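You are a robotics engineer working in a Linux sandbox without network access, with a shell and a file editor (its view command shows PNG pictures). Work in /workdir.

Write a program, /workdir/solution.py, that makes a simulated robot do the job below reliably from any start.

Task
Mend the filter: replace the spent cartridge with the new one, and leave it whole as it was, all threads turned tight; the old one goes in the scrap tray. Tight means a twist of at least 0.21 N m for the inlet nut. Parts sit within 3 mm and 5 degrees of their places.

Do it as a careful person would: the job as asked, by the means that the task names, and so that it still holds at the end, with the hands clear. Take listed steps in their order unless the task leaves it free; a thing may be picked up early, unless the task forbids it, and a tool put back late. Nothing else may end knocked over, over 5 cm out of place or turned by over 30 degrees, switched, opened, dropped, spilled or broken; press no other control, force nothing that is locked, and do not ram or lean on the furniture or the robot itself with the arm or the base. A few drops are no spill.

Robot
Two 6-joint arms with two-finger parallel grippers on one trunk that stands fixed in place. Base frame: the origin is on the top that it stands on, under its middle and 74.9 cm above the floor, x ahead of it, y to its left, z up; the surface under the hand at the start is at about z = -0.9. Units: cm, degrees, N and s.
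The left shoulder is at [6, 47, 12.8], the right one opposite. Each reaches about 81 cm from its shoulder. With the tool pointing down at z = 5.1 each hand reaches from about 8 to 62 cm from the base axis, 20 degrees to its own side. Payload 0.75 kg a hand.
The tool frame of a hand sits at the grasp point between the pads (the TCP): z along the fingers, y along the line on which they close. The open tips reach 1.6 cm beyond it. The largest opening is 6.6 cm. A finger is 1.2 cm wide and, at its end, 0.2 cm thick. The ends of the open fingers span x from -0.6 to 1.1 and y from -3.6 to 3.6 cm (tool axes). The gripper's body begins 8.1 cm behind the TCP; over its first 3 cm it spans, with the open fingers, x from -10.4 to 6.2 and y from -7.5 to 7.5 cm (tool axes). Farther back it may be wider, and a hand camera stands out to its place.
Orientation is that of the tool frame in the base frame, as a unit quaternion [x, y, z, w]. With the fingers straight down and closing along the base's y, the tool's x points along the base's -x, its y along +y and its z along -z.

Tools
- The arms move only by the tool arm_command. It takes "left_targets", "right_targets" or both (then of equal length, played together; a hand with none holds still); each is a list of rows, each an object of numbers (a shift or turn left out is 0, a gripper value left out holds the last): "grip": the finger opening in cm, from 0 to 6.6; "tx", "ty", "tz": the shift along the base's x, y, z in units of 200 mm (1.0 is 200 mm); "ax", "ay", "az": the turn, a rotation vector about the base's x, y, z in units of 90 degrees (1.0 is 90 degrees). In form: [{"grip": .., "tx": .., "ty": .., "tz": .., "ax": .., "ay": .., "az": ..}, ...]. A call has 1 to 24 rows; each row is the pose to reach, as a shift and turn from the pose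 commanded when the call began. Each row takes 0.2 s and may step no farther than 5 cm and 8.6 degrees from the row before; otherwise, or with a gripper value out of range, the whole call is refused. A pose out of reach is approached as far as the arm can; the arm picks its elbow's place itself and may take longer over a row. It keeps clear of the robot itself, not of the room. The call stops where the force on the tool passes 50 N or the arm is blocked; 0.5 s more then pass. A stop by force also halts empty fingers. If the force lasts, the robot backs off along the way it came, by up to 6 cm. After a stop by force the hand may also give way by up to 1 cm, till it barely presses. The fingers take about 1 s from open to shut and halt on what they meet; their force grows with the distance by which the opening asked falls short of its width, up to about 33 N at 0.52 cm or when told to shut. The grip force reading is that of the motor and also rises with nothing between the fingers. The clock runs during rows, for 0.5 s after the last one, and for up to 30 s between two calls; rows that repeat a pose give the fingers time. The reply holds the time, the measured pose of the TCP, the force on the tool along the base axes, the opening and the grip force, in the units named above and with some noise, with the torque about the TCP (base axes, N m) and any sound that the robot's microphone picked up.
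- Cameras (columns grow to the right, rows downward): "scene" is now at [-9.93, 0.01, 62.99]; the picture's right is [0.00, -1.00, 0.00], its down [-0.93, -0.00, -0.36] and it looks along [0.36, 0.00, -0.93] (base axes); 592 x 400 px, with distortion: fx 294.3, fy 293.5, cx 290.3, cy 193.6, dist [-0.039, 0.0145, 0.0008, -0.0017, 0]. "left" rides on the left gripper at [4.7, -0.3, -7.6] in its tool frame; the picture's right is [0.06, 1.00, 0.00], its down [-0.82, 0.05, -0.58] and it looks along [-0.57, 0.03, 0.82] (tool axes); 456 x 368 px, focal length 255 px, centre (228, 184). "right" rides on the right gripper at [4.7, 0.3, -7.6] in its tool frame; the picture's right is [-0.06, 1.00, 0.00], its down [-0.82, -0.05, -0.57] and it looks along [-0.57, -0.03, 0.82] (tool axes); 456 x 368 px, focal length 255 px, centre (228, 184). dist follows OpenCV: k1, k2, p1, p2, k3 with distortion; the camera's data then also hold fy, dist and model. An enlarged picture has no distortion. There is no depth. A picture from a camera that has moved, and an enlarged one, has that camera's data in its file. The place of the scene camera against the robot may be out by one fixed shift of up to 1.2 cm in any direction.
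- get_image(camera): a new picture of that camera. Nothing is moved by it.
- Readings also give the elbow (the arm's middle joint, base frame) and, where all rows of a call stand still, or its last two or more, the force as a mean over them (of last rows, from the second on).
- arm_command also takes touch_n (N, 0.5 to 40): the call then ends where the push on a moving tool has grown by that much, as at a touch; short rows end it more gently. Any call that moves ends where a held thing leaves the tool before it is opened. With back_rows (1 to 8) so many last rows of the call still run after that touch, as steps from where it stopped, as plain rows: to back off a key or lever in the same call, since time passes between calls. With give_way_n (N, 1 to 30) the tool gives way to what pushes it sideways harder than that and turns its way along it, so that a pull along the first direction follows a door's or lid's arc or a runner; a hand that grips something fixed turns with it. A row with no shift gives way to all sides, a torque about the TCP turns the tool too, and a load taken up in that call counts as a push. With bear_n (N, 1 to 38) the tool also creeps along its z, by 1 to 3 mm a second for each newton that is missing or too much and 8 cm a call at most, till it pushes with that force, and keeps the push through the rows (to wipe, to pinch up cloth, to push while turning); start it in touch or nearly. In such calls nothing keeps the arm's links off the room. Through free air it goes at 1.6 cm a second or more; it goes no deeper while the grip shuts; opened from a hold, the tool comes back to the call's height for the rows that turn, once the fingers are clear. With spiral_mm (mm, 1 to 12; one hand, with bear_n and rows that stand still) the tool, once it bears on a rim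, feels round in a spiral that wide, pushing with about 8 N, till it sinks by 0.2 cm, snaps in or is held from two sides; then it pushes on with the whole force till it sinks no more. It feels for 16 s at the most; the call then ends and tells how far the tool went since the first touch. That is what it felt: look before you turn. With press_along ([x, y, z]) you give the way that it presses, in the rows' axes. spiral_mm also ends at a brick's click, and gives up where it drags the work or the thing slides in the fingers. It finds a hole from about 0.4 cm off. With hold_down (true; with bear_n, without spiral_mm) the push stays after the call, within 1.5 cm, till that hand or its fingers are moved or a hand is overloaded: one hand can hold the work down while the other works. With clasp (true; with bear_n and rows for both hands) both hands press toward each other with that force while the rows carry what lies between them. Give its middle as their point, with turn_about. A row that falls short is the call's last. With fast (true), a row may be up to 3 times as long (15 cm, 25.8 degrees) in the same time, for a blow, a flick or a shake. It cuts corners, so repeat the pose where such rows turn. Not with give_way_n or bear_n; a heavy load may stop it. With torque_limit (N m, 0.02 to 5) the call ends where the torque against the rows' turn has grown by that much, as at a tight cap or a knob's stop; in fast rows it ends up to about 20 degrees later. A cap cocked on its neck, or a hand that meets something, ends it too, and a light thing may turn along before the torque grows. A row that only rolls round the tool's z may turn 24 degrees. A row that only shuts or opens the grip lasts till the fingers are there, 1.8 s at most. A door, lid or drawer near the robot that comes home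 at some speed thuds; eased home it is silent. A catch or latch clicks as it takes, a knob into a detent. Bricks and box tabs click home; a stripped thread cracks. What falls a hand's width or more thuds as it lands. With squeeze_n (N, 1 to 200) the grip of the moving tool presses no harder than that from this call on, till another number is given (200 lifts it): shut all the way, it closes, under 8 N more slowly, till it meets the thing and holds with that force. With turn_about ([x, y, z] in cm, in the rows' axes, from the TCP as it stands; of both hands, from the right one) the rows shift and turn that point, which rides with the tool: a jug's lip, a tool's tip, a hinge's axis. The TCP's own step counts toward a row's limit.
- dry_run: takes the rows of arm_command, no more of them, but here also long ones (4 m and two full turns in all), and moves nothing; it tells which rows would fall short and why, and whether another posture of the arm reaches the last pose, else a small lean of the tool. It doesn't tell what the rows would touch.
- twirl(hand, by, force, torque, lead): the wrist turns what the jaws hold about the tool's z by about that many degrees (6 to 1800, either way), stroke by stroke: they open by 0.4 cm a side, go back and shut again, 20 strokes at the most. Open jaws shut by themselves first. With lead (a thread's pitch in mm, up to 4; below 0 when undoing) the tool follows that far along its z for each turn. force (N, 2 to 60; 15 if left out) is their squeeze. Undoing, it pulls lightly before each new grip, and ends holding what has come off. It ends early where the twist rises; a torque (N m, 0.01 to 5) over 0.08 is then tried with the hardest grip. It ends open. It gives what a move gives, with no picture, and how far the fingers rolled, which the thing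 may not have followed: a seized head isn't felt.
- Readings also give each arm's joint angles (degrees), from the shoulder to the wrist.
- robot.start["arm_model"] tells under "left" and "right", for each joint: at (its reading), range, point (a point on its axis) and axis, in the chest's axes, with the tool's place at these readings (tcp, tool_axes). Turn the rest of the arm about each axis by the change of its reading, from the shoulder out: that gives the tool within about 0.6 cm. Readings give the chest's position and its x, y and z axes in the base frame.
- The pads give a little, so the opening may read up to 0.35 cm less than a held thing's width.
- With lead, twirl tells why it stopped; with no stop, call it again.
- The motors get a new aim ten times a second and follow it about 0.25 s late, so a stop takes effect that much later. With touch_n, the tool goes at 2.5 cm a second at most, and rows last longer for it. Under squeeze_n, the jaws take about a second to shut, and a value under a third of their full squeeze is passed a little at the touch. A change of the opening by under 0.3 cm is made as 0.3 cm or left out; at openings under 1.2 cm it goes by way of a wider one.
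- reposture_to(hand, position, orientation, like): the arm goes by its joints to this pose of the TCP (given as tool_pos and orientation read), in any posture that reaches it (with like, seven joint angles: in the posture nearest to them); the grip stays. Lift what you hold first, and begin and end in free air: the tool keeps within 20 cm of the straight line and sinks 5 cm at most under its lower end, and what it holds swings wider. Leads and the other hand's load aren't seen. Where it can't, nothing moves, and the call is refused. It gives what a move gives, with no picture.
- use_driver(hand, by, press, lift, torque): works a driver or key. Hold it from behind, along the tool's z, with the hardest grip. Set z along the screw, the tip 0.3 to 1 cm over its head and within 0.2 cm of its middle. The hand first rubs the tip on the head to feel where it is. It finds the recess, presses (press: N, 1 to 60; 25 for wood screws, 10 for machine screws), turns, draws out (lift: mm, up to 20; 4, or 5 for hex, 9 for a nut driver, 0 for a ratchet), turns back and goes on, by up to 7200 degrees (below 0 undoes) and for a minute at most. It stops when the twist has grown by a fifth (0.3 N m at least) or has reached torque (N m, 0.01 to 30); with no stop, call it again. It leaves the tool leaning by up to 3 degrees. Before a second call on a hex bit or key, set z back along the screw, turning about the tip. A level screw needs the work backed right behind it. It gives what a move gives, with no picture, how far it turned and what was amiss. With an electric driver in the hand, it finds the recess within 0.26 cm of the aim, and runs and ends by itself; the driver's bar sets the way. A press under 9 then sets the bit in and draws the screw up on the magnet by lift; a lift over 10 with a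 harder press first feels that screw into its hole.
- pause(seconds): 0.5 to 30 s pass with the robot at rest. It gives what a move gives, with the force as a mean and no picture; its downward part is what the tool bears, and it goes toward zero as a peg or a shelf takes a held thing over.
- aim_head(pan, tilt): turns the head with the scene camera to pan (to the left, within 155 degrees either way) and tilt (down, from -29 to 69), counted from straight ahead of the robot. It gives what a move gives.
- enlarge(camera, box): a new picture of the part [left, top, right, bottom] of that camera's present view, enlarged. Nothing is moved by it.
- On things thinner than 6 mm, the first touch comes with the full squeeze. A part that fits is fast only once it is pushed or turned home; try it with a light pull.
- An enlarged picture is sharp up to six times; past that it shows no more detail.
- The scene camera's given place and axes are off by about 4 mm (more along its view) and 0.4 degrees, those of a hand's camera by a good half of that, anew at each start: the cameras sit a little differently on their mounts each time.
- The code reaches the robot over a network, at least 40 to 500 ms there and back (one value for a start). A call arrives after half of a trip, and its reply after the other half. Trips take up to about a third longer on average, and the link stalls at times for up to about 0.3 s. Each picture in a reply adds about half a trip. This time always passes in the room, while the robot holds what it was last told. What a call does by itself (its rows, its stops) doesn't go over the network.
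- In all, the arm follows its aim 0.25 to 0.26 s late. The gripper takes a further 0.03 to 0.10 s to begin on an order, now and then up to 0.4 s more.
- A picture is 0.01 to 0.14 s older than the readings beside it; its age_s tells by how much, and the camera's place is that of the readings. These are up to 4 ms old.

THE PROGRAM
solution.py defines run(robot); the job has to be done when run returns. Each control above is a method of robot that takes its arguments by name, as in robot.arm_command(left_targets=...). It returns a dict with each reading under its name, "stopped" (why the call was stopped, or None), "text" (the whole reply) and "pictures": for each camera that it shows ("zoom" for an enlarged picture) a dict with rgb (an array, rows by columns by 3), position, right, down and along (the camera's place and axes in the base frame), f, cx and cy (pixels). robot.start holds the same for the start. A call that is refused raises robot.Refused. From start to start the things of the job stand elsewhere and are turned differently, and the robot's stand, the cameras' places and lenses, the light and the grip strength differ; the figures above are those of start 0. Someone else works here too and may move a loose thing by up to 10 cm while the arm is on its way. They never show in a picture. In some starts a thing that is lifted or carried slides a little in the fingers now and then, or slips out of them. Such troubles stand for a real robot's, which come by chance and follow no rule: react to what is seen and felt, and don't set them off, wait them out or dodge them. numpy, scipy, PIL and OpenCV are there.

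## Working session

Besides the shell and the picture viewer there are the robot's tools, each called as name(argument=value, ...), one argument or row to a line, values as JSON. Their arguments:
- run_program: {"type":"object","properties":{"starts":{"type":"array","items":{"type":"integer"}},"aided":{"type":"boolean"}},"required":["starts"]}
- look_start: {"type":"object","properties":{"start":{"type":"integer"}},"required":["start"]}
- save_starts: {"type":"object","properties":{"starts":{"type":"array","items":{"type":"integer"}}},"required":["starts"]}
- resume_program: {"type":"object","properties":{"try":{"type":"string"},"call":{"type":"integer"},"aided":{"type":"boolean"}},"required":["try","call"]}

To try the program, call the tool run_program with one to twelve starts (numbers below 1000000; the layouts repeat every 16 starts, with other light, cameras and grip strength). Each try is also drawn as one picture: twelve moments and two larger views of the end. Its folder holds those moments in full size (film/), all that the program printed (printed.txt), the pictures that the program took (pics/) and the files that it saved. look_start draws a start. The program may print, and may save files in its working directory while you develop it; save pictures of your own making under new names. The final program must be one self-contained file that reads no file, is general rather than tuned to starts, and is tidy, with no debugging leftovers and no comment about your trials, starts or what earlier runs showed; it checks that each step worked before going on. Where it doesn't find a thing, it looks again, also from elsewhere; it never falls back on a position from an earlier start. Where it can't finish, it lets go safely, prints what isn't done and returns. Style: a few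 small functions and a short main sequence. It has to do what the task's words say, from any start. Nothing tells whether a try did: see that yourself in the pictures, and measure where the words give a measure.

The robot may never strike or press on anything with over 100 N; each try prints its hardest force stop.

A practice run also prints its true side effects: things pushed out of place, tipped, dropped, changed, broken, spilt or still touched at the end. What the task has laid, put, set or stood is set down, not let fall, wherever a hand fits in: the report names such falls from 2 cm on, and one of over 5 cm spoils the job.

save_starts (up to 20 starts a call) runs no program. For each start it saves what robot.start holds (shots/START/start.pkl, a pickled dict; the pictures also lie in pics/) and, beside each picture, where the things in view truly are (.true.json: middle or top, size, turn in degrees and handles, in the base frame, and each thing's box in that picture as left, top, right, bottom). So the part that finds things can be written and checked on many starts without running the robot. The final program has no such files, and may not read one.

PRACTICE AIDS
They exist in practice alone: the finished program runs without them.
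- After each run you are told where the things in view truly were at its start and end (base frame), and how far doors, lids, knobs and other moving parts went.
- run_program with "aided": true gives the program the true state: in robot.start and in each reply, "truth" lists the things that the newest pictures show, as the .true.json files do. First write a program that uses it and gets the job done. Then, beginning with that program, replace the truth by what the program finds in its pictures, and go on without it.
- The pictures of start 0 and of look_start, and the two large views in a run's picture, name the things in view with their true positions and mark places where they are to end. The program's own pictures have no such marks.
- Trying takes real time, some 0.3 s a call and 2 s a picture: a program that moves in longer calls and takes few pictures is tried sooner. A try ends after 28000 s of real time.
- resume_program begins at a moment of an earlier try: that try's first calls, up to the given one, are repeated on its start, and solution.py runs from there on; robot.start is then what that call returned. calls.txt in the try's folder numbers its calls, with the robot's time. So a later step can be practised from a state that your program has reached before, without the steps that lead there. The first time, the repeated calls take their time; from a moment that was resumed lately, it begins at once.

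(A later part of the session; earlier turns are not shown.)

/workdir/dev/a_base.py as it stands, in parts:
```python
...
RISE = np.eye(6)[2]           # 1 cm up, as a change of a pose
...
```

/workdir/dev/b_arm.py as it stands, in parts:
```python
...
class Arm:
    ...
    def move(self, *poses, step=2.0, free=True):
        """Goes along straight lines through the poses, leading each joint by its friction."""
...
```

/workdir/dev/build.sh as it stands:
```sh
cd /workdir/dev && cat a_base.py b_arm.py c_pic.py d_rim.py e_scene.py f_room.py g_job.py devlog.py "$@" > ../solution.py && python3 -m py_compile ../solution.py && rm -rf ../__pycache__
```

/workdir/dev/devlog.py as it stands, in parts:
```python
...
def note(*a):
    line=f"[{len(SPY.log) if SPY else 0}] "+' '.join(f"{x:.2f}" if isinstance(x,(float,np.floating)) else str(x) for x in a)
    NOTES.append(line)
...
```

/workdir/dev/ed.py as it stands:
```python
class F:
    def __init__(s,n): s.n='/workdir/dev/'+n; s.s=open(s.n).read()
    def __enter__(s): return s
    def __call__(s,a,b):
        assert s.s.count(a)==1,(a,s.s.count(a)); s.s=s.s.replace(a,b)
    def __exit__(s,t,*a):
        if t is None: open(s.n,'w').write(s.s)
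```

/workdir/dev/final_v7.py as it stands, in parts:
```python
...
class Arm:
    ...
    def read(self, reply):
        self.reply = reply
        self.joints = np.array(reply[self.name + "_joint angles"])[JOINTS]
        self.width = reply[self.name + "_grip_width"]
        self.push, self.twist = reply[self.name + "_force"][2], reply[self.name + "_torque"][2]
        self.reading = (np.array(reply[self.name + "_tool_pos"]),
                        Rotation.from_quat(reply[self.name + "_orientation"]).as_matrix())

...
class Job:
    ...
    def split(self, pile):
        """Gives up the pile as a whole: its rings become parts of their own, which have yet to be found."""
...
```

View /workdir/pics/m.png

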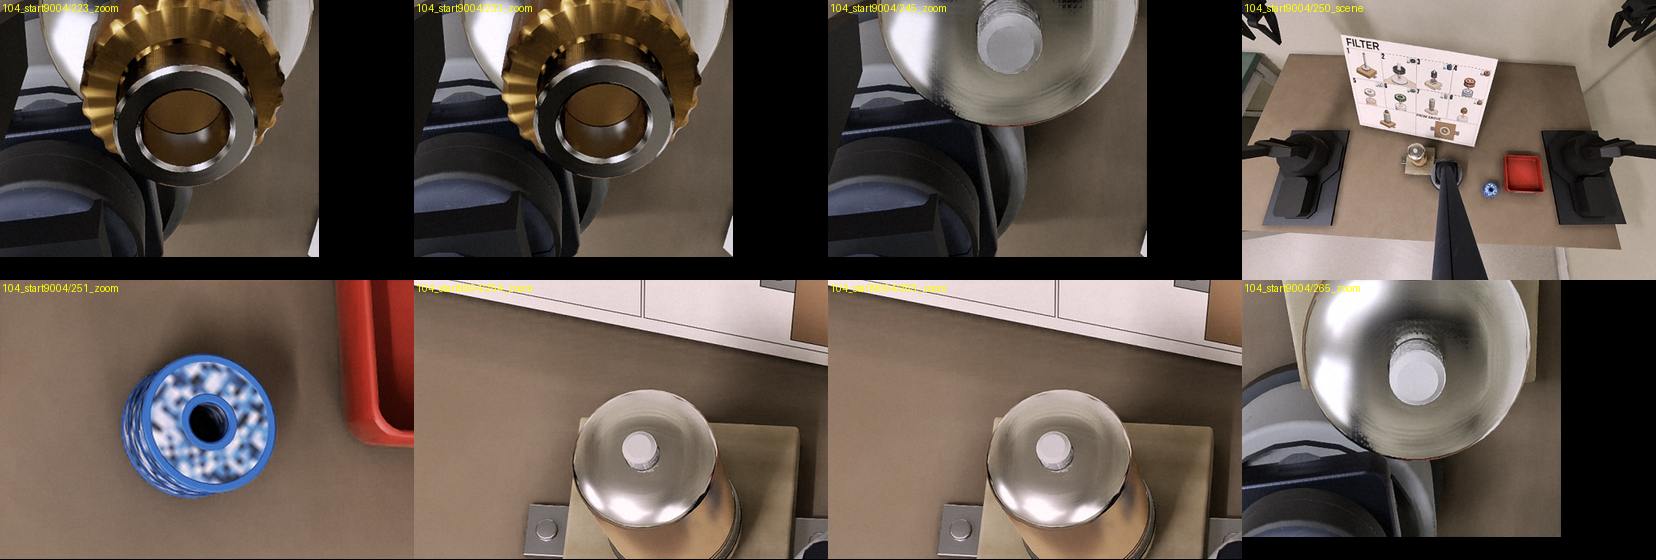

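```bash
cd /workdir; cat > solution.py <<'E'
def run(robot):
    s=robot.start
    print([s[k] for k in ('time','left_tool_pos','left_force','left_torque','left_grip_width','left_joint angles','stopped')])
    r=robot.get_image(camera='left')
    print([ (t['name'],t.get('centre'),t.get('tilt'),t.get('yaw')) for t in r.get('truth',[]) if 'nut' in t['name'] or 'housing' in t['name']])
E
```

```text
(no output)
```

resume_program(
  try="104_start9004",
  call=202,
  aided=true,
)

```text
start 9004: the program ran to its end; ended at 346 s after 1 calls; force stops 0; side effects: sf nut is still touched; picture: runs/105_start9004/film.png
truly, at the start (base frame, cm): new cartridge middle [-4.9, -14.2, 0.9], turned 50.0 degrees; filter housing middle [5.1, 9.0, 7.7], turned -93.0 degrees; inlet nut middle [5.1, 9.0, 13.5], turned -93.0 degrees; scrap top [0.4, -25.8, -0.5], turned -93.0 degrees; leaflet middle [24.5, 9.2, 12.8], turned -102.0 degrees; scrap tray middle [0.4, -25.8, 0.8], turned -93.0 degrees
truly, at the end (base frame, cm): new cartridge middle [-4.9, -14.2, 0.9], turned 50.0 degrees; filter housing middle [5.1, 9.0, 7.7], turned -93.0 degrees; inlet nut middle [5.1, 9.0, 14.5], turned 146.0 degrees; scrap top [0.4, -25.8, -0.5], turned -93.0 degrees; leaflet middle [24.5, 9.2, 12.8], turned -102.0 degrees; scrap tray middle [0.4, -25.8, 0.8], turned -93.0 degrees
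[345.2, [5.87, 9.02, 15.58], [-0.2, 4.8, -4.7], [-0.22, -0.04, 0.0], 2.94, [92.1, 5.7, 0.0, 96.9, -3.6, 78.1, -8.8], None]
[('filter housing', [5.1, 9.0, 7.7], 0, -93.0), ('inlet nut', [5.1, 9.0, 14.5], 0, 146.0)]
```

resume_program(
  try="104_start9004",
  call=203,
  aided=true,
)

```text
start 9004: the program ran to its end; ended at 348 s after 1 calls; force stops 0; side effects: sf nut is still touched; picture: runs/106_start9004/film.png
truly, at the start (base frame, cm): new cartridge middle [-4.9, -14.2, 0.9], turned 50.0 degrees; filter housing middle [5.1, 9.0, 7.7], turned -93.0 degrees; inlet nut middle [5.1, 9.0, 13.5], turned -93.0 degrees; scrap top [0.4, -25.8, -0.5], turned -93.0 degrees; leaflet middle [24.5, 9.2, 12.8], turned -102.0 degrees; scrap tray middle [0.4, -25.8, 0.8], turned -93.0 degrees
truly, at the end (base frame, cm): new cartridge middle [-4.9, -14.2, 0.9], turned 50.0 degrees; filter housing middle [5.1, 9.0, 7.7], turned -93.0 degrees; inlet nut middle [5.2, 9.0, 14.6], turned -54.0 degrees; scrap top [0.4, -25.8, -0.5], turned -93.0 degrees; leaflet middle [24.5, 9.2, 12.8], turned -102.0 degrees; scrap tray middle [0.4, -25.8, 0.8], turned -93.0 degrees
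[348.1, [5.82, 8.92, 15.62], [-0.7, -1.9, 0.2], [-0.09, 0.0, -0.04], 2.93, [92.1, 5.7, 0.0, 96.8, -3.6, 77.8, 150.2], None]
[('filter housing', [5.1, 9.0, 7.7], 0, -93.0), ('inlet nut', [5.2, 9.0, 14.6], 0, -54.0)]
```

resume_program(
  try="104_start9004",
  call=207,
  aided=true,
)

```text
start 9004: the program ran to its end; ended at 354 s after 1 calls; force stops 0; side effects: sf nut is still touched; picture: runs/107_start9004/film.png
truly, at the start (base frame, cm): new cartridge middle [-4.9, -14.2, 0.9], turned 50.0 degrees; filter housing middle [5.1, 9.0, 7.7], turned -93.0 degrees; inlet nut middle [5.1, 9.0, 13.5], turned -93.0 degrees; scrap top [0.4, -25.8, -0.5], turned -93.0 degrees; leaflet middle [24.5, 9.2, 12.8], turned -102.0 degrees; scrap tray middle [0.4, -25.8, 0.8], turned -93.0 degrees
truly, at the end (base frame, cm): new cartridge middle [-4.9, -14.2, 0.9], turned 50.0 degrees; filter housing middle [5.1, 9.0, 7.7], turned -93.0 degrees; inlet nut middle [5.2, 9.1, 14.9], turned -54.0 degrees; scrap top [0.4, -25.8, -0.5], turned -93.0 degrees; leaflet middle [24.5, 9.2, 12.8], turned -102.0 degrees; scrap tray middle [0.4, -25.8, 0.8], turned -93.0 degrees
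[353.3, [5.83, 9.04, 15.95], [0.0, -0.6, -5.8], [-0.24, 0.04, -0.01], 2.93, [92.1, 5.7, 0.0, 96.2, -3.6, 79.1, 151.0], None]
[('filter housing', [5.1, 9.0, 7.7], 0, -93.0), ('inlet nut', [5.2, 9.1, 14.9], 0, -54.0)]
```

resume_program(
  try="104_start9004",
  call=209,
  aided=true,
)

```text
start 9004: the program ran to its end; ended at 356 s after 1 calls; force stops 0; side effects: sf nut on the floor; picture: runs/108_start9004/film.png
truly, at the start (base frame, cm): new cartridge middle [-4.9, -14.2, 0.9], turned 50.0 degrees; filter housing middle [5.1, 9.0, 7.7], turned -93.0 degrees; inlet nut middle [5.1, 9.0, 13.5], turned -93.0 degrees; scrap top [0.4, -25.8, -0.5], turned -93.0 degrees; leaflet middle [24.5, 9.2, 12.8], turned -102.0 degrees; scrap tray middle [0.4, -25.8, 0.8], turned -93.0 degrees
truly, at the end (base frame, cm): new cartridge middle [-4.9, -14.2, 0.9], turned 50.0 degrees; filter housing middle [5.1, 9.0, 7.7], turned -93.0 degrees; inlet nut middle [-20.4, 17.3, 0.3], turned 148.0 degrees; scrap top [0.4, -25.8, -0.5], turned -93.0 degrees; leaflet middle [24.5, 9.2, 12.8], turned -102.0 degrees; scrap tray middle [0.4, -25.8, 0.8], turned -93.0 degrees
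[355.3, [5.86, 9.0, 15.96], [0.0, -1.5, -3.4], [-0.07, -0.02, 0.0], 5.14, [92.1, 5.7, 0.0, 96.2, -3.6, 79.0, 151.0], None]
[('filter housing', [5.1, 9.0, 7.7], 0, -93.0), ('inlet nut', [-16.3, 14.8, 0.6], 90, -34.0)]
```

```bash
cd /workdir; cp dev/final_v7.py solution.py; cat > dev/t60.py <<'E'
import glob,re,numpy as np,collections
seqs=[]
for f in sorted(glob.glob('/workdir/runs/*/notes.txt')):
    n=int(f.split('/')[-2][:3])
    if n<45: continue
    cur=[];last=None
    L=open(f).read().split('\n')
    for l in L:
        m=re.match(r'\[(\d+)\] low (-?[\d.]+) (-?[\d.]+)$',l)
        if m and (not cur or int(m[1])==last+1):
            cur.append((float(m[2]),float(m[3]))); last=int(m[1]); continue
        if cur: seqs.append((f.split('/')[-2],last,cur,l[:60])); cur=[]
        if m: cur=[(float(m[2]),float(m[3]))]; last=int(m[1])
print(len(seqs),collections.Counter(len(s[2]) for s in seqs))
four=[s for s in seqs if len(s[2])==4]
A=np.array([s[2][-1] for s in four])
H,xe,ye=np.histogram2d(A[:,1],A[:,0],[np.r_[-1,np.arange(0,0.85,0.05),3],[-60,-25,-20,-16,-13,-11,-9,-7,-5,-3,0,20]])
print('rise\\push',ye)
for i in range(len(H)): print('%5.2f'%xe[i],' '.join('%5d'%h for h in H[i]))
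for s in four:
    if 0.15<s[2][-1][1]<0.45: print(s)
E
python3 dev/t60.py | cut -c1-220 | head -120
```

```text
3174 Counter({2: 1493, 4: 522, 1: 441, 3: 284, 5: 96, 24: 39, 6: 38, 15: 34, 37: 22, 36: 21, 16: 20, 23: 15, 33: 13, 25: 12, 32: 11, 7: 10, 18: 10, 34: 9, 35: 8, 10: 8, 14: 8, 11: 8, 12: 8, 38: 7, 30: 6, 19: 5, 17: 4, 8:
rise\push [-60 -25 -20 -16 -13 -11  -9  -7  -5  -3   0  20]
-1.00     0     0     0     0     0     0     0     0     0     0     3
 0.00     1     8     8     2     0     1     0     0     0     0     1
 0.05     0     2     1     0     0     0     0     0     0     0    11
 0.10     0     2     1     0     0     0     0     0     0     0    16
 0.15     1     1     0     0     0     0     0     0     0     0    18
 0.20     0     1     0     0     0     0     0     2     0     0    17
 0.25     0     0     0     0     0     0     1     1     0     0    27
 0.30     0     0     0     0     0     0     0     4     1     0    13
 0.35     0     0     0     0     0     0     1     1     1     0     7
 0.40     0     0     0     0     0     0     0     8     1     0     5
 0.45     0     0     0     0     0     0     0    18     1     0     2
 0.50     1     0     0     0     0     0     1    22     2     0     1
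 0.55     0     0     0     0     0     0     1    33     6     1     0
 0.60     0     0     0     0     0     0     1    20     2     0     0
 0.65     0     0     0     0     0     0     3    54     8     0     1
 0.70     0     0     0     0     0     0     1    30     6     0     0
 0.75     0     0     0     0     0     0     0    25     7     0     0
 0.80     2     0     0     0     0     0     0    66    27     3     0
('045_start151', 177, [(3.2, 0.12), (3.5, 0.1), (2.9, 0.09), (16.6, 0.3)], '[178] down housing [-0.11 -0.01  0.1  -0.14  0.21 -0.13]')
('045_start157', 156, [(4.1, -0.04), (3.8, 0.03), (8.2, 0.1), (21.3, 0.39)], '[157] down housing [-0.03 -0.12  0.19  0.36  0.08  0.09]')
('045_start157', 181, [(4.0, 0.01), (2.3, 0.02), (5.8, 0.12), (9.1, 0.43)], '[182] down pile of rings [ 0.15 -0.09  0.23 -0.04  0.35 -0.0')
('045_start157', 480, [(3.4, -0.15), (2.7, -0.05), (2.8, -0.11), (14.0, 0.19)], '[483] low -5.00 -0.01')
('045_start159', 129, [(3.7, -0.07), (3.7, -0.02), (7.8, 0.06), (16.8, 0.35)], '[130] down inlet nut [-0.03 -0.12  0.14 -0.13  0.41 -0.12]')
('045_start159', 178, [(3.7, -0.0), (3.5, 0.07), (4.8, 0.05), (12.8, 0.34)], '[179] down pile of rings [ 0.01 -0.04  0.14  0.1   0.55  0.0')
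('045_start160', 119, [(4.6, -0.02), (4.1, -0.08), (5.1, -0.07), (15.7, 0.25)], '[120] down inlet nut [-0.03 -0.11  0.05  0.12  0.45 -0.37]')
('045_start160', 143, [(3.8, 0.02), (3.0, -0.01), (2.5, 0.04), (14.8, 0.33)], '[144] down housing [-0.05 -0.05  0.13 -0.2   0.48 -0.14]')
('045_start161', 136, [(3.8, 0.02), (3.9, 0.07), (3.3, 0.0), (13.3, 0.28)], '[137] down housing [ 0.03 -0.12  0.08  0.19  0.22  0.17]')
('045_start163', 143, [(4.3, 0.0), (3.9, -0.04), (3.3, -0.02), (16.8, 0.28)], '[144] down inlet nut [ 0.14 -0.21  0.08  0.    0.56  0.12]')
('045_start164', 155, [(4.3, -0.04), (3.5, -0.01), (4.7, -0.04), (13.5, 0.19)], '[156] down housing [ 0.06 -0.07 -0.01  0.07  0.21  0.18]')
('045_start165', 154, [(4.3, -0.02), (4.2, 0.0), (4.6, 0.01), (19.0, 0.22)], '[155] down housing [ 0.13 -0.06  0.02  0.23  0.15  0.07]')
('045_start167', 180, [(3.6, -0.04), (3.6, -0.06), (4.2, -0.02), (15.0, 0.21)], '[181] down housing [ 0.06  0.06  0.01 -0.55  0.08  0.01]')
('045_start167', 205, [(2.5, 0.02), (3.0, 0.03), (4.4, 0.03), (11.6, 0.17)], '[206] down pile of rings [-0.02 -0.05 -0.03 -0.3   0.07  0.0')
('053_start168', 130, [(-0.5, 0.0), (-2.4, 0.05), (-5.7, 0.21), (-5.9, 0.44)], '[132] in hand inlet nut [ 0.04 -0.04 -0.09] [-2.04 -2.27  0.')
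('053_start168', 141, [(3.2, -0.01), (3.8, 0.0), (4.1, 0.04), (15.2, 0.3)], '[142] down inlet nut [ 0.06  0.15  0.11  0.24 -0.02  0.11]')
('053_start168', 165, [(3.7, -0.08), (4.7, -0.05), (4.1, -0.01), (15.4, 0.25)], '[166] down housing [ 0.02  0.1   0.04 -0.66  0.11 -0.02]')
('053_start169', 170, [(4.3, 0.04), (4.5, 0.06), (4.8, 0.06), (14.8, 0.21)], '[171] down inlet nut [-0.07 -0.13  0.02 -0.01  0.51  0.04]')
('053_start169', 194, [(4.5, 0.09), (4.5, 0.09), (4.6, 0.01), (11.0, 0.27)], '[195] down housing [ 0.09 -0.18  0.07  0.06  0.52  0.07]')
('053_start170', 171, [(2.2, -0.2), (3.3, -0.14), (3.8, -0.01), (13.6, 0.22)], '[172] down inlet nut [-0.16 -0.24  0.02  0.03  0.24  0.05]')
('053_start170', 197, [(3.8, 0.11), (4.5, 0.19), (3.6, 0.12), (21.4, 0.32)], '[198] down housing [ 0.08 -0.11  0.13  0.24  0.27  0.3 ]')
('053_start171', 143, [(4.0, 0.04), (4.8, 0.02), (7.0, 0.03), (17.3, 0.3)], '[144] down inlet nut [-0.05 -0.18  0.1   0.08  0.56  0.2 ]')
('053_start171', 193, [(4.2, 0.04), (3.0, 0.09), (4.4, 0.04), (15.1, 0.22)], '[194] down pile of rings [ 0.04 -0.05  0.02  0.32  0.25  0.0')
('053_start172', 207, [(-4.0, 0.01), (-6.7, 0.14), (-4.8, 0.17), (-5.9, 0.32)], '[211] look inlet nut [ 5.08  8.76 15.85] [ 0.05 -0.1  -0.34]')
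('053_start172', 229, [(4.6, 0.03), (4.3, -0.0), (4.4, -0.0), (18.2, 0.25)], '[230] down inlet nut [ 0.07 -0.15  0.05 -0.15  0.45 -0.01]')
('053_start172', 278, [(3.4, 0.03), (2.9, 0.07), (4.7, 0.03), (12.5, 0.34)], '[279] down pile of rings [-0.06 -0.1   0.14  0.08  0.45 -0.0')
('053_start172', 372, [(2.7, 0.02), (2.3, -0.01), (4.9, 0.15), (9.4, 0.42)], '[373] down new cartridge [-0.06  0.01  0.22  0.01  0.12 -0.0')
('053_start173', 119, [(3.5, 0.03), (3.9, 0.07), (5.1, 0.07), (14.5, 0.33)], '[120] down inlet nut [ 0.05 -0.15  0.13 -0.01  0.27  0.01]')
('053_start173', 143, [(3.9, 0.03), (3.5, 0.04), (3.1, 0.05), (14.5, 0.26)], '[144] down housing [-0.04 -0.1   0.06  0.29  0.18 -0.02]')
('053_start173', 168, [(3.3, 0.04), (3.8, -0.02), (4.0, 0.06), (10.5, 0.35)], '[169] down pile of rings [0.09 0.01 0.14 0.01 0.52 0.1 ]')
('053_start174', 147, [(4.2, -0.08), (4.9, -0.05), (4.2, 0.03), (18.8, 0.17)], '[148] down inlet nut [-0.05  0.12 -0.03  0.06 -0.1   0.2 ]')
('053_start174', 171, [(4.1, -0.04), (3.8, 0.05), (4.7, -0.01), (12.3, 0.21)], '[172] down housing [ 0.03  0.01  0.01 -0.15  0.28  0.06]')
('053_start175', 130, [(5.2, 0.02), (4.7, -0.01), (9.2, 0.05), (20.3, 0.34)], '[131] down inlet nut [ 0.05 -0.22  0.14  0.19  0.69  0.39]')
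('053_start175', 194, [(2.5, 0.03), (4.2, 0.05), (4.4, 0.03), (17.6, 0.28)], '[195] down pile of rings [-0.02  0.03  0.08 -0.11  0.27  0.2')
('053_start175', 497, [(3.9, 0.2), (4.6, 0.12), (3.8, 0.11), (15.1, 0.36)], '[500] low -10.30 0.00')
('053_start188', 232, [(3.5, -0.03), (3.5, 0.11), (3.9, 0.07), (12.3, 0.31)], '[233] down inlet nut [-0.07 -0.11  0.11  0.01  0.56 -0.07]')
('053_start188', 256, [(4.8, 0.04), (3.6, -0.04), (7.6, 0.12), (14.3, 0.4)], '[257] down housing [-0.08 -0.08  0.2  -0.08  0.56 -0.16]')
('053_start188', 281, [(3.5, 0.03), (3.1, 0.04), (3.6, 0.07), (12.7, 0.3)], '[282] down pile of rings [-0.06 -0.06  0.1  -0.27  0.4   0.1')
('053_start188', 375, [(2.7, 0.06), (3.1, 0.0), (6.0, 0.12), (8.1, 0.41)], '[376] down new cartridge [-0.08  0.08  0.21  0.07  0.59  0.1')
('053_start189', 129, [(3.8, -0.06), (3.5, -0.06), (7.1, -0.0), (14.6, 0.27)], '[130] down inlet nut [-0.08 -0.13  0.07  0.04  0.46 -0.04]')
('053_start189', 153, [(3.1, 0.03), (1.9, -0.08), (6.7, -0.04), (20.0, 0.25)], '[154] down housing [ 0.04 -0.09  0.05 -0.09  0.22  0.09]')
('053_start190', 143, [(4.3, -0.0), (3.6, 0.04), (5.1, 0.04), (14.5, 0.19)], '[144] down inlet nut [-0.    0.1  -0.01  0.14  0.12  0.09]')
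('053_start190', 167, [(3.9, 0.07), (4.2, 0.04), (4.9, 0.04), (10.8, 0.16)], '[168] down housing [ 0.08  0.1  -0.05 -0.15  0.14 -0.01]')
('054_start192', 127, [(4.6, -0.04), (4.2, -0.01), (3.0, -0.04), (12.7, 0.17)], '[128] down inlet nut [-0.08 -0.07 -0.03  0.17  0.39 -0.3 ]')
('054_start192', 151, [(3.3, -0.05), (3.5, -0.07), (6.4, 0.02), (16.3, 0.31)], '[152] down housing [ 0.05  0.02  0.11 -0.27  0.24 -0.18]')
('054_start193', 153, [(2.9, -0.06), (4.4, -0.05), (7.9, -0.0), (17.3, 0.29)], '[154] down housing [ 0.05 -0.06  0.09  0.01  0.32 -0.11]')
('054_start193', 429, [(2.2, -0.13), (5.5, 0.04), (5.2, 0.09), (15.5, 0.37)], '[430] thread housing [ 0.09 -0.04 -0.92 -0.11  0.48  0.07] 0')
('054_start194', 195, [(5.6, -0.02), (3.6, 0.08), (8.2, 0.1), (22.7, 0.38)], '[196] down pile of rings [-0.14 -0.21  0.18  0.34  0.86 -0.3')
('054_start195', 151, [(4.6, 0.07), (4.0, 0.02), (7.2, 0.01), (19.0, 0.29)], '[152] down inlet nut [ 0.   -0.11  0.09 -0.24  0.12 -0.14]')
('054_start196', 483, [(3.9, 0.03), (3.4, 0.0), (3.8, 0.09), (13.7, 0.16)], '[486] low -8.50 -0.00')
('054_start197', 156, [(4.7, -0.02), (3.5, 0.08), (8.7, -0.02), (16.9, 0.24)], '[157] down housing [ 0.15 -0.04  0.04 -0.41  0.36 -0.09]')
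('054_start199', 146, [(4.1, -0.04), (3.6, -0.06), (3.3, -0.0), (18.4, 0.19)], '[147] down inlet nut [-0.   -0.05 -0.01 -0.55  0.41  0.03]')
('054_start200', 128, [(3.7, 0.03), (4.2, 0.08), (4.5, 0.06), (10.3, 0.19)], '[129] down inlet nut [-0.05  0.08 -0.01 -0.44  0.15  0.31]')
('054_start200', 152, [(3.1, 0.04), (3.2, 0.01), (4.2, 0.05), (15.6, 0.23)], '[153] down housing [ 0.06  0.01  0.03 -0.01  0.33  0.12]')
('054_start202', 155, [(3.3, 0.07), (4.2, 0.05), (3.4, 0.03), (13.7, 0.19)], '[156] down inlet nut [-0.08 -0.1  -0.01  0.06  0.52 -0.12]')
('054_start202', 179, [(4.6, -0.01), (4.4, 0.01), (6.2, 0.02), (19.1, 0.33)], '[180] down housing [ 0.16 -0.1   0.13  0.04  0.44  0.06]')
('054_start203', 197, [(4.1, 0.01), (2.6, -0.05), (3.3, 0.05), (11.6, 0.26)], '[198] down pile of rings [-0.02 -0.05  0.06 -0.    0.26  0.0')
('055_start204', 271, [(4.0, 0.0), (4.3, 0.06), (8.9, 0.16), (21.3, 0.44)], '[272] down pile of rings [-0.16 -0.19  0.24  0.01  0.47  0.0')
('055_start205', 152, [(3.6, -0.09), (3.7, -0.01), (4.1, -0.02), (15.4, 0.26)], '[153] down housing [-0.03 -0.07  0.06 -0.18  0.58 -0.15]')
('055_start205', 177, [(4.1, 0.03), (3.6, 0.1), (10.0, 0.08), (15.4, 0.38)], '[178] down pile of rings [ 0.18 -0.14  0.18  0.17  0.5  -0.0')
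('055_start207', 142, [(4.4, 0.0), (3.8, 0.0), (6.8, 0.07), (13.6, 0.36)], '[143] down inlet nut [-0.07 -0.18  0.15  0.04  0.57  0.05]')
('055_start207', 188, [(5.8, -0.19), (4.9, -0.01), (6.2, 0.11), (6.1, 0.27)], '[190] MISSED the pile of rings slid in the fingers')
('055_start207', 215, [(4.8, 0.07), (5.1, 0.04), (6.7, 0.03), (16.9, 0.32)], '[216] down pile of rings [ 0.03 -0.16  0.12 -0.15  0.63 -0.0')
('055_start208', 159, [(3.9, 0.06), (3.1, 0.11), (3.8, 0.1), (13.3, 0.32)], '[160] down housing [-0.15 -0.04  0.12  0.25  0.38 -0.12]')
('055_start208', 184, [(3.4, -0.04), (3.5, -0.12), (3.7, 0.02), (16.2, 0.19)], '[185] down pile of rings [ 0.15 -0.24 -0.    0.12  0.45 -0.3')
('055_start209', 122, [(3.9, -0.03), (4.2, -0.1), (3.0, 0.02), (16.5, 0.22)], '[123] down inlet nut [ 0.05 -0.06  0.02  0.04  0.09 -0.  ]')
('055_start209', 171, [(1.1, -0.18), (2.4, -0.09), (5.1, -0.02), (9.4, 0.29)], '[172] down pile of rings [ 0.02  0.07  0.07  0.14  0.07 -0.1')
('055_start209', 451, [(2.6, -0.15), (4.6, 0.01), (3.6, 0.09), (9.2, 0.36)], '[452] thread housing [ 0.12  0.01 -0.94 -0.09  0.55  0.1 ] 0')
('055_start209', 470, [(2.1, -0.18), (1.8, 0.04), (4.1, 0.15), (10.3, 0.37)], '[471] thread housing [ 0.09  0.01 -0.92 -0.39  0.42 -0.09] 0')
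('055_start210', 203, [(4.5, -0.04), (3.9, 0.0), (9.7, 0.08), (21.7, 0.39)], '[204] down pile of rings [-0.06 -0.23  0.19 -0.45  0.41 -0.3')
('055_start211', 135, [(3.4, -0.07), (4.9, -0.01), (2.7, 0.06), (13.1, 0.25)], '[136] down inlet nut [ 0.06 -0.23  0.04 -0.05  0.2   0.02]')
('055_start211', 159, [(3.9, -0.01), (4.2, 0.0), (5.1, -0.03), (16.3, 0.24)], '[160] down housing [-0.08 -0.    0.04 -0.24  0.27  0.01]')
('055_start213', 143, [(3.9, -0.06), (3.6, -0.03), (4.2, -0.01), (11.6, 0.22)], '[144] down housing [ 0.05 -0.07  0.02  0.2   0.31 -0.06]')
('055_start215', 168, [(4.3, -0.02), (2.8, 0.01), (5.6, -0.03), (15.9, 0.28)], '[169] down inlet nut [-0.02 -0.12  0.08  0.19  0.31  0.02]')
('056_start216', 135, [(3.9, -0.04), (3.3, -0.06), (3.2, -0.0), (16.1, 0.23)], '[136] down inlet nut [-0.06  0.03  0.03 -0.25  0.05 -0.15]')
('056_start216', 159, [(3.0, -0.02), (3.7, -0.0), (3.7, 0.02), (17.5, 0.28)], '[160] down housing [ 0.04  0.11  0.08 -0.26  0.28 -0.24]')
('056_start216', 184, [(3.8, 0.08), (3.5, 0.07), (3.7, 0.11), (11.3, 0.19)], '[185] down pile of rings [ 0.15  0.   -0.02  0.13  0.35 -0.2')
('056_start218', 155, [(4.1, 0.01), (4.0, -0.04), (4.0, -0.0), (18.6, 0.25)], '[156] down inlet nut [-0.02 -0.05  0.05 -0.11  0.04  0.17]')
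('056_start218', 179, [(4.0, 0.02), (4.7, -0.06), (3.3, 0.05), (12.7, 0.23)], '[180] down housing [0.08 0.   0.02 0.04 0.16 0.07]')
('056_start220', 236, [(-5.9, -0.01), (-18.7, 0.1), (-22.1, 0.15), (-20.6, 0.23)], '[240] look inlet nut [ 4.54  8.72 15.65] [-0.03 -0.01 -0.08]')
('056_start220', 259, [(4.1, -0.11), (4.3, -0.04), (9.4, 0.07), (18.8, 0.32)], '[260] down inlet nut [-0.05 -0.02  0.12 -0.    0.12 -0.08]')
('056_start220', 309, [(3.6, 0.05), (3.5, 0.15), (4.2, 0.14), (10.8, 0.2)], '[310] down pile of rings [ 0.02 -0.05 -0.01 -0.12  0.03 -0.1')
('056_start220', 403, [(2.6, 0.03), (2.6, 0.09), (4.9, 0.17), (9.6, 0.44)], '[404] down new cartridge [-0.12  0.04  0.24  0.06  0.29 -0.1')
('056_start221', 126, [(3.6, 0.0), (4.2, -0.01), (7.2, -0.01), (24.3, 0.27)], '[127] down inlet nut [-0.04 -0.09  0.07 -0.21  0.08 -0.17]')
('056_start221', 174, [(2.9, 0.01), (2.7, -0.02), (5.1, 0.05), (15.0, 0.34)], '[175] down pile of rings [ 0.04 -0.07  0.14  0.16  0.3  -0.1')
('056_start222', 182, [(3.7, 0.05), (3.9, 0.04), (4.3, 0.02), (11.6, 0.18)], '[183] down housing [ 0.   -0.12 -0.02  0.07  0.34  0.14]')
('056_start224', 116, [(4.1, -0.06), (3.5, 0.07), (3.6, 0.02), (18.8, 0.24)], '[117] down inlet nut [-0.08 -0.02  0.04  0.07 -0.1   0.03]')
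('056_start224', 142, [(3.2, -0.03), (2.6, -0.12), (4.3, -0.0), (16.9, 0.3)], '[143] down housing [-0.02 -0.16  0.1  -0.2  -0.02 -0.05]')
('056_start228', 160, [(4.0, 0.06), (3.2, 0.02), (3.5, 0.05), (15.1, 0.25)], '[161] down housing [ 0.12  0.    0.04  0.1   0.19 -0.09]')
('056_start236', 243, [(3.8, -0.05), (4.0, 0.03), (7.1, 0.08), (21.1, 0.34)], '[244] down inlet nut [-0.04 -0.05  0.14  0.1  -0.11  0.08]')
('056_start236', 292, [(4.1, -0.11), (4.4, -0.04), (4.3, -0.07), (17.6, 0.21)], '[293] down pile of rings [ 0.03 -0.07  0.01 -0.15  0.32  0.1')
('056_start236', 387, [(3.3, -0.03), (2.8, -0.02), (5.4, 0.08), (12.7, 0.37)], '[388] down new cartridge [-0.12  0.15  0.17 -0.07  0.45 -0.0')
('057_start217', 291, [(4.9, 0.02), (4.2, 0.15), (5.0, 0.05), (10.3, 0.17)], '[292] down bead cup [ 0.08 -0.07 -0.03 -0.03  0.16  0.24]')
('057_start240', 151, [(2.3, 0.05), (3.2, 0.02), (4.0, 0.07), (11.0, 0.18)], '[152] down housing [-0.08 -0.04 -0.02  0.07  0.09 -0.01]')
('057_start241', 134, [(2.7, -0.0), (3.2, -0.06), (4.9, -0.02), (14.2, 0.26)], '[135] down housing [ 0.06 -0.02  0.06  0.23  0.6   0.01]')
('057_start243', 139, [(2.7, -0.15), (2.9, -0.09), (3.2, -0.01), (11.8, 0.19)], '[140] down inlet nut [ 0.1  -0.13 -0.01  0.13  0.09  0.11]')
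('057_start243', 164, [(3.6, 0.01), (3.8, -0.01), (3.1, 0.0), (14.9, 0.21)], '[165] down housing [-0.06 -0.05  0.01 -0.16  0.19 -0.1 ]')
('057_start244', 169, [(3.5, -0.06), (3.8, -0.04), (5.3, -0.02), (17.6, 0.18)], '[170] down housing [ 0.06  0.03 -0.02  0.01  0.04 -0.04]')
('062_start265', 136, [(-6.0, -0.0), (-6.8, 0.08), (-4.7, 0.24), (-4.8, 0.31)], '[140] look inlet nut [ 8.24  4.74 15.56] [ 0.06 -0.06 -0.27]')
('062_start268', 211, [(-3.5, 0.0), (-6.4, 0.0), (-5.5, 0.21), (-5.5, 0.31)], '[215] look inlet nut [ 4.64  8.82 15.76] [ 0.02  0.04 -0.33]')
```

```bash
cd /workdir; cmp solution.py dev/final_v7.py && echo "v7 in place"; cat > dev/t60.py <<'E'
import glob,re,sys,numpy as np,collections
lo=int(sys.argv[1]) if len(sys.argv)>1 else 60
seqs=[]
for f in sorted(glob.glob('/workdir/runs/*/notes.txt')):
    n=int(f.split('/')[-2][:3])
    if n<lo: continue
    cur=[];last=None
    for l in open(f).read().split('\n'):
        m=re.match(r'\[(\d+)\] low (-?[\d.]+) (-?[\d.]+)$',l)
        if m and (not cur or int(m[1])==last+1):
            cur.append((float(m[2]),float(m[3]))); last=int(m[1]); continue
        if cur: seqs.append((f.split('/')[-2],last,cur,l[:70])); cur=[]
        if m: cur=[(float(m[2]),float(m[3]))]; last=int(m[1])
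print(len(seqs),collections.Counter(len(s[2]) for s in seqs))
A=np.array([p for s in seqs for p in s[2]])
H,xe,ye=np.histogram2d(A[:,1],A[:,0],[np.r_[-1,np.arange(0,0.55,0.04),3],[-60,-25,-20,-16,-13,-11,-9,-7,-5,-3,0,20]])
print('rise\\push',ye)
for i in range(len(H)): print('%5.2f'%xe[i],' '.join('%5d'%h for h in H[i]))
print('undecided, taken as held:')
for s in seqs:
    p,r=s[2][-1]
    if r<=0.35 and not (p<-13 and r<0.08): print(s)
print('free, but with a hard pull on the way:')
for s in seqs:
    if s[2][-1][1]>0.35 and min(p for p,r in s[2])<-12: print(s)
E
python3 dev/t60.py | cut -c1-200 | head -70
```

```text
v7 in place
1832 Counter({2: 1058, 1: 320, 4: 305, 3: 149})
rise\push [-60 -25 -20 -16 -13 -11  -9  -7  -5  -3   0  20]
-1.00     1     8    24    18    14    14    11     9    13     5     0
 0.00    23   310   599   536   366   414   260   165   116    76    18
 0.04     1    15     6     1     0     0     0    11    19    12     0
 0.08     1     6     3     0     0     0     0     8    24     6     1
 0.12     0     0     0     0     0     0     2    16    22     6     1
 0.16     1     1     0     0     0     0     0    28    25     8     0
 0.20     0     0     0     0     0     0     0    20    31    16     0
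 0.24     1     0     0     0     0     0     2    26    30     8     0
 0.28     0     0     0     0     0     0     0    21    23     5     0
 0.32     0     0     0     0     0     0     1    34    14     5     0
 0.36     0     0     0     0     0     0     2    26    17     5     0
 0.40     1     0     0     0     0     0     0    31    14     4     0
 0.44     0     0     0     0     0     0     0    39    15     0     0
 0.48     0     0     0     0     0     0     0    27     9     1     0
 0.52     8     0     0     0     1     0     6   318   103    15     0
undecided, taken as held:
('062_start265', 136, [(-6.0, -0.0), (-6.8, 0.08), (-4.7, 0.24), (-4.8, 0.31)], '[140] look inlet nut [ 8.24  4.74 15.56] [ 0.06 -0.06 -0.27] 1.16')
('062_start268', 211, [(-3.5, 0.0), (-6.4, 0.0), (-5.5, 0.21), (-5.5, 0.31)], '[215] look inlet nut [ 4.64  8.82 15.76] [ 0.02  0.04 -0.33] 1.12')
('062_start277', 115, [(0.1, 0.0), (-1.7, 0.1), (-6.7, 0.18), (-6.0, 0.23)], '[119] look inlet nut [18.95 11.76 15.51] [ 0.1  -0.06 -0.25] 1.14')
('063_start266', 122, [(-10.4, 0.01), (-13.0, 0.02), (-22.4, 0.08), (-22.7, 0.08)], '[126] look inlet nut [19.84 10.54 15.38] [-0.01  0.07 -0.04] 1.17')
('063_start277', 106, [(-0.2, 0.0), (-5.0, 0.03), (-7.3, 0.12), (-6.5, 0.3)], '[110] look inlet nut [18.93 11.78 15.57] [ 0.06  0.02 -0.29] 1.11')
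('067_start306', 74, [(-3.5, 0.0), (-9.5, 0.0), (-22.7, 0.08), (-23.0, 0.18)], '[78] look inlet nut [11.9   9.78 15.72] [-0.01 -0.08 -0.21] 1.04')
('068_start303', 89, [(-1.0, 0.0), (-3.3, 0.0), (-6.1, 0.0), (-10.1, 0.0)], '[93] look inlet nut [13.84  9.55 15.1 ] [ 0.02  0.06 -0.12] 1.00')
('071_start323', 1246, [(-1.2, 0.01), (-4.9, 0.04), (-5.8, 0.12), (-5.4, 0.21)], '[1250] look inlet nut [14.88  8.77 15.51] [ 0.08 -0.22 -0.19] 1.11')
('071_start323', 1257, [(-3.9, 0.09), (-5.4, 0.15), (-5.2, 0.2), (-5.4, 0.33)], '[1261] look inlet nut [14.91  8.78 15.5 ] [ 0.11 -0.26 -0.47] 1.13')
('071_start332', 89, [(-9.2, 0.0), (-13.0, -0.01), (-24.2, 0.09), (-26.6, 0.16)], '[93] look inlet nut [ 4.38  8.8  15.06] [ 0.05  0.01 -0.07] 1.07')
('087_start442', 127, [(-0.8, 0.01), (-4.2, 0.01), (-4.9, 0.12), (-5.5, 0.34)], '[131] look inlet nut [20.06 10.62 15.55] [ 0.11 -0.   -0.29] 1.16')
('087_start445', 106, [(-1.9, -0.0), (-6.5, 0.08), (-6.8, 0.12), (-7.1, 0.27)], '[110] look inlet nut [12.72  5.05 15.17] [-0.03 -0.16 -0.3 ] 1.15')
('099_start505', 110, [(-13.0, 0.01), (-20.1, 0.1), (-18.2, 0.1), (-19.3, 0.1)], '[114] look inlet nut [ 8.44  4.64 14.8 ] [-0.07 -0.1  -0.01] 1.14')
('103_start570', 122, [(-6.9, 0.01), (-11.7, 0.01), (-18.7, 0.1), (-21.3, 0.11)], '[126] look inlet nut [20.1  10.67 15.38] [-0.08  0.04  0.01] 1.11')
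free, but with a hard pull on the way:
('061_start260', 595, [(-28.0, 0.52), (-30.6, 0.53), (-28.3, 0.63), (-28.7, 0.82)], '[595] NOT ENGAGED 3')
('061_start260', 634, [(-12.6, 0.91), (-26.5, 0.91), (-29.5, 0.94), (-29.2, 1.11)], '[634] NOT ENGAGED 5')
('064_start282', 659, [(-38.6, 0.11), (-39.1, 0.24), (-38.3, 0.42), (-38.2, 0.53)], '[659] NOT ENGAGED 8')
```

```bash
cd /workdir/dev; python3 - <<'E'
from ed import F
with F('b_arm.py') as r:
    r('''        """Pulls up lightly; tells whether what the fingers hold came along."""
        height = self.height()
        for _ in range(4):
            self.move(self.pose + 0.2 * RISE, free=False)
            note("low", self.push, self.height() - height)
            if self.push < -13 and self.height() < height + 0.08:
                break
        return self.height() > height + 0.35
''','''        """Pulls up in small steps till what the fingers hold resists or comes along; tells whether it came."""
        height = self.height()
        for number in range(10):
            self.move(self.pose + 0.2 * RISE, free=False)
            note("low", self.push, self.height() - height)
            if self.height() > height + 0.35:
                return True
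            if self.push < -13 and (self.height() < height + 0.08 or number > 2):
                break
        return False
''')
E
cat > t61.py <<'E'
import glob,re,sys,numpy as np,collections
lo=int(sys.argv[1])
miss=collections.defaultdict(list); Q=collections.defaultdict(list); runs=0
V=lambda s:np.array([float(x) for x in s.split()])
for f in sorted(glob.glob('/workdir/runs/*/notes.txt')):
    name=f.split('/')[-2]
    if int(name[:3])<lo: continue
    L=open(f).read().split('\n'); runs+=1; dirty=0
    for l in L:
        if 'DROP' in l or 'ROLL' in l or 'resumed' in l: dirty=1
        m=re.match(r'\[(\d+)\] MISSED (.*)',l)
        if m and not dirty: miss[re.sub(r'[-\d.]+','#',m[2])[:70]].append(name+':'+m[1])
        m=re.match(r'\[(\d+)\] grasp ([a-z ]+) \[(.*?)\] ([\d.]+) ([\d.]+)',l)
        if m and not dirty: Q['width '+m[2]].append((float(m[4])+.15-float(m[5]),name,m[1])); Q['grasp xy '+m[2]].append((np.hypot(*V(m[3])[:2]),name,m[1])); Q['grasp z '+m[2]].append((V(m[3])[2],name,m[1]))
        m=re.match(r'\[(\d+)\] look ([a-z ]+) \[(.*?)\] \[(.*?)\] ([\d.]+)',l)
        if m and not dirty: Q['look '+m[2]+(' rod' if V(m[3])[2]>{'housing':10.5}.get(m[2],6) else ' table')].append((float(m[5]),name,m[1]))
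        m=re.match(r'\[(\d+)\] in hand ([a-z ]+) \[(.*?)\] \[(.*?)\] ([\d.]+)',l)
        if m and not dirty: Q['in hand '+m[2]].append((float(m[5]),name,m[1]))
        m=re.match(r'\[(\d+)\] seated ([a-z ]+) \[(.*?)\]',l)
        if m: Q['seated '+m[2]].append((V(m[3])[2],name,m[1]))
print(runs,'runs')
for k,v in sorted(miss.items(),key=lambda kv:-len(kv[1])): print(len(v),k,v[-4:])
for k,v in sorted(Q.items()):
    v.sort(); x=[a[0] for a in v]
    print('%-32s n=%4d'%(k,len(v)),np.round(x[:3],2),np.round(np.percentile(x,[5,50,95]),2),np.round(x[-3:],2),v[0][1:],v[-1][1:])
E
python3 t61.py 75 | cut -c1-220
```

```text
140 runs
3 a part has left the left hand ['083_start403:128', '086_start432:106', '091_start466:130']
2 the left hand did not get there (out of reach) ['095_start8003:26', '095_start8003:55']
2 the inlet nut is not where it was ['098_start8003:47', '098_start8003:95']
1 the spent cartridge did not come to stand where it should ['076_start6010:241']
1 the pile of rings slid in the fingers ['083_start402:194']
1 the new cartridge is not where it was ['088_start450:277']
1 a part has left the right hand ['090_start462:138']
1 the fingers did not close on the inlet nut ['097_start8003:29']
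grasp xy bead cup                n=  10 [0.04 0.06 0.08] [0.05 0.09 0.26] [0.11 0.11 0.38] ('090_start462', '355') ('090_start464', '299')
grasp xy housing                 n= 104 [0.   0.   0.01] [0.01 0.07 0.15] [0.16 0.17 0.17] ('084_start419', '160') ('083_start403', '177')
grasp xy inlet nut               n= 905 [0. 0. 0.] [0.01 0.04 0.09] [0.2  0.23 0.23] ('083_start402', '127') ('099_start505', '93')
grasp xy inlet screen            n=  24 [0.02 0.03 0.03] [0.03 0.07 0.13] [0.11 0.14 0.44] ('090_start463', '214') ('090_start465', '220')
grasp xy new cartridge           n=  31 [0.02 0.04 0.04] [0.04 0.1  0.17] [0.17 0.17 0.18] ('103_start571', '272') ('083_start407', '276')
grasp xy pile of rings           n=  97 [0.   0.01 0.01] [0.01 0.06 0.12] [0.13 0.13 0.15] ('100_start529', '148') ('083_start401', '308')
grasp xy sediment pad            n=  27 [0.01 0.03 0.03] [0.03 0.07 0.28] [0.22 0.3  0.37] ('090_start463', '253') ('090_start461', '260')
grasp xy spent cartridge         n=  27 [0.01 0.01 0.02] [0.02 0.06 0.12] [0.12 0.12 0.15] ('100_start528', '205') ('076_start6010', '226')
grasp z bead cup                 n=  10 [-0.37 -0.14 -0.08] [-0.27 -0.07 -0.01] [-0.03 -0.02 -0.01] ('099_start510', '334') ('091_start464', '295')
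grasp z housing                  n= 104 [-0.33 -0.32 -0.26] [-0.22 -0.06  0.08] [0.1  0.22 0.29] ('086_start431', '150') ('091_start466', '178')
grasp z inlet nut                n= 905 [-0.31 -0.31 -0.31] [-0.23 -0.1   0.06] [0.14 0.15 0.16] ('086_start431', '51') ('092_start466', '62')
grasp z inlet screen             n=  24 [-0.24 -0.18 -0.15] [-0.18 -0.06  0.07] [0.04 0.07 0.51] ('090_start465', '194') ('090_start465', '220')
grasp z new cartridge            n=  31 [-0.64 -0.52 -0.47] [-0.5  -0.26  0.03] [-0.    0.06  0.1 ] ('100_start529', '241') ('099_start509', '54')
grasp z pile of rings            n=  97 [-0.35 -0.27 -0.26] [-0.24 -0.11  0.  ] [0.04 0.06 0.15] ('090_start461', '163') ('083_start403', '363')
grasp z sediment pad             n=  27 [-0.22 -0.13 -0.1 ] [-0.12 -0.02  0.24] [0.21 0.26 0.27] ('099_start501', '260') ('090_start461', '260')
grasp z spent cartridge          n=  27 [-0.42 -0.35 -0.33] [-0.34 -0.23 -0.03] [-0.04 -0.03 -0.03] ('083_start404', '230') ('103_start563', '234')
in hand housing                  n= 199 [1.06 1.12 1.13] [1.17 1.28 1.37] [1.44 1.44 1.48] ('085_start420', '162') ('083_start402', '158')
in hand inlet nut                n= 219 [1.11 1.11 1.12] [1.14 1.19 1.25] [1.26 1.28 1.29] ('076_start6010', '517') ('100_start524', '214')
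in hand inlet screen             n=  44 [1.39 1.41 1.42] [1.42 1.52 1.64] [1.64 1.64 1.66] ('090_start461', '206') ('090_start466', '239')
in hand new cartridge            n=  44 [0.93 0.98 1.  ] [1.   1.31 1.43] [1.43 1.45 1.45] ('083_start400', '262') ('103_start567', '283')
in hand pile of rings            n= 163 [1.28 1.29 1.29] [1.32 1.42 1.54] [1.56 1.56 1.56] ('087_start445', '172') ('103_start564', '189')
in hand sediment pad             n=  38 [0.94 0.99 1.  ] [1.   1.08 1.15] [1.15 1.15 1.17] ('099_start510', '265') ('099_start501', '246')
in hand spent cartridge          n=  25 [0.9  0.91 0.91] [0.91 1.04 1.16] [1.14 1.17 1.27] ('103_start571', '238') ('076_start6010', '304')
look bead cup table              n=  10 [0.   0.03 0.03] [0.01 0.04 0.08] [0.06 0.07 0.08] ('099_start510', '349') ('090_start462', '372')
look housing rod                 n= 101 [0.84 0.85 0.86] [0.89 0.99 1.08] [1.12 1.14 1.16] ('084_start418', '165') ('103_start561', '122')
look housing table               n=  99 [1.22 1.31 1.32] [1.37 1.46 1.56] [1.57 1.58 1.58] ('101_start540', '288') ('084_start416', '159')
look inlet nut rod               n= 899 [0.94 0.95 0.95] [1.03 1.12 1.22] [1.31 1.31 1.31] ('101_start532', '102') ('100_start524', '45')
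look inlet nut table             n= 106 [0.18 0.19 0.43] [1.19 1.33 1.4 ] [1.4  1.41 1.43] ('098_start8003', '95') ('084_start413', '132')
look inlet screen table          n=  46 [0.05 0.12 0.81] [0.94 1.72 1.81] [1.81 1.82 1.84] ('090_start465', '232') ('099_start505', '281')
look new cartridge rod           n=  21 [0.89 0.89 0.97] [0.89 1.05 1.1 ] [1.09 1.1  1.1 ] ('083_start400', '314') ('103_start567', '329')
look new cartridge table         n=  33 [0.02 0.33 0.39] [0.37 1.43 1.55] [1.54 1.57 1.6 ] ('088_start450', '277') ('103_start567', '276')
look pile of rings rod           n= 103 [1.12 1.13 1.14] [1.16 1.25 1.33] [1.37 1.39 1.39] ('103_start565', '163') ('099_start510', '173')
look pile of rings table         n=  69 [0.79 1.51 1.54] [1.55 1.64 1.71] [1.71 1.72 1.73] ('099_start510', '193') ('101_start546', '207')
look sediment pad table          n=  46 [0.01 0.03 0.05] [0.05 1.27 1.34] [1.34 1.34 1.35] ('099_start501', '274') ('099_start505', '321')
look spent cartridge rod         n=  26 [0.63 0.65 0.68] [0.66 0.79 0.88] [0.87 0.88 0.91] ('101_start507', '232') ('083_start404', '228')
look spent cartridge table       n=  25 [1.08 1.08 1.11] [1.09 1.24 1.35] [1.34 1.35 1.35] ('076_start6010', '263') ('100_start529', '228')
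seated bead cup                  n=  45 [-0.29 -0.28 -0.27] [-0.27 -0.03  0.07] [0.07 0.09 0.12] ('103_start566', '552') ('086_start431', '586')
seated housing                   n=  53 [-0.37 -0.37 -0.34] [-0.28 -0.05  0.15] [0.18 0.21 0.25] ('088_start452', '755') ('101_start546', '551')
seated inlet nut                 n=  31 [-0.32 -0.32 -0.31] [-0.32 -0.07  0.04] [0.04 0.04 0.06] ('088_start454', '793') ('100_start527', '692')
seated inlet screen              n=  45 [-0.24 -0.24 -0.23] [-0.23 -0.02  0.09] [0.09 0.11 0.12] ('086_start422', '679') ('087_start447', '662')
seated new cartridge             n=  81 [-0.24 -0.24 -0.24] [-0.23  0.01  0.13] [0.14 0.14 0.15] ('085_start422', '332') ('100_start527', '324')
seated pile of rings             n=  33 [-0.22 -0.22 -0.21] [-0.21  0.    0.1 ] [0.1  0.11 1.54] ('083_start406', '355') ('086_start430', '433')
seated sediment pad              n=  45 [-0.27 -0.27 -0.27] [-0.27 -0.01  0.09] [0.09 0.09 0.09] ('083_start404', '607') ('087_start447', '612')
width bead cup                   n=  10 [-0.1  -0.04 -0.03] [-0.07 -0.03  0.03] [0.01 0.02 0.03] ('090_start464', '299') ('090_start460', '392')
width housing                    n= 104 [-0.05 -0.03 -0.03] [-0.02  0.04  0.13] [0.15 0.15 0.15] ('103_start568', '143') ('090_start468', '150')
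width inlet nut                  n= 905 [-2.9  -0.49 -0.49] [-0.09 -0.05  0.02] [0.04 0.04 0.04] ('097_start8003', '29') ('088_start457', '99')
width inlet screen               n=  24 [-0.12 -0.12 -0.12] [-0.12 -0.06 -0.03] [-0.03 -0.03  0.01] ('091_start466', '251') ('091_start464', '221')
width new cartridge              n=  31 [-0.14 -0.12 -0.11] [-0.11 -0.04  0.03] [0.03 0.03 0.05] ('100_start527', '273') ('101_start540', '395')
width pile of rings              n=  97 [-0.14 -0.13 -0.12] [-0.11 -0.04  0.03] [0.04 0.04 0.04] ('083_start402', '206') ('099_start507', '179')
width sediment pad               n=  27 [-0.12 -0.12 -0.12] [-0.12 -0.06  0.02] [0.01 0.02 0.02] ('091_start460', '338') ('090_start468', '282')
width spent cartridge            n=  27 [-0.06 -0.05 -0.05] [-0.05  0.    0.05] [0.04 0.05 0.05] ('101_start507', '235') ('103_start563', '234')
```

```bash
cd /workdir; sh dev/build.sh
```

```text
(no output)
```

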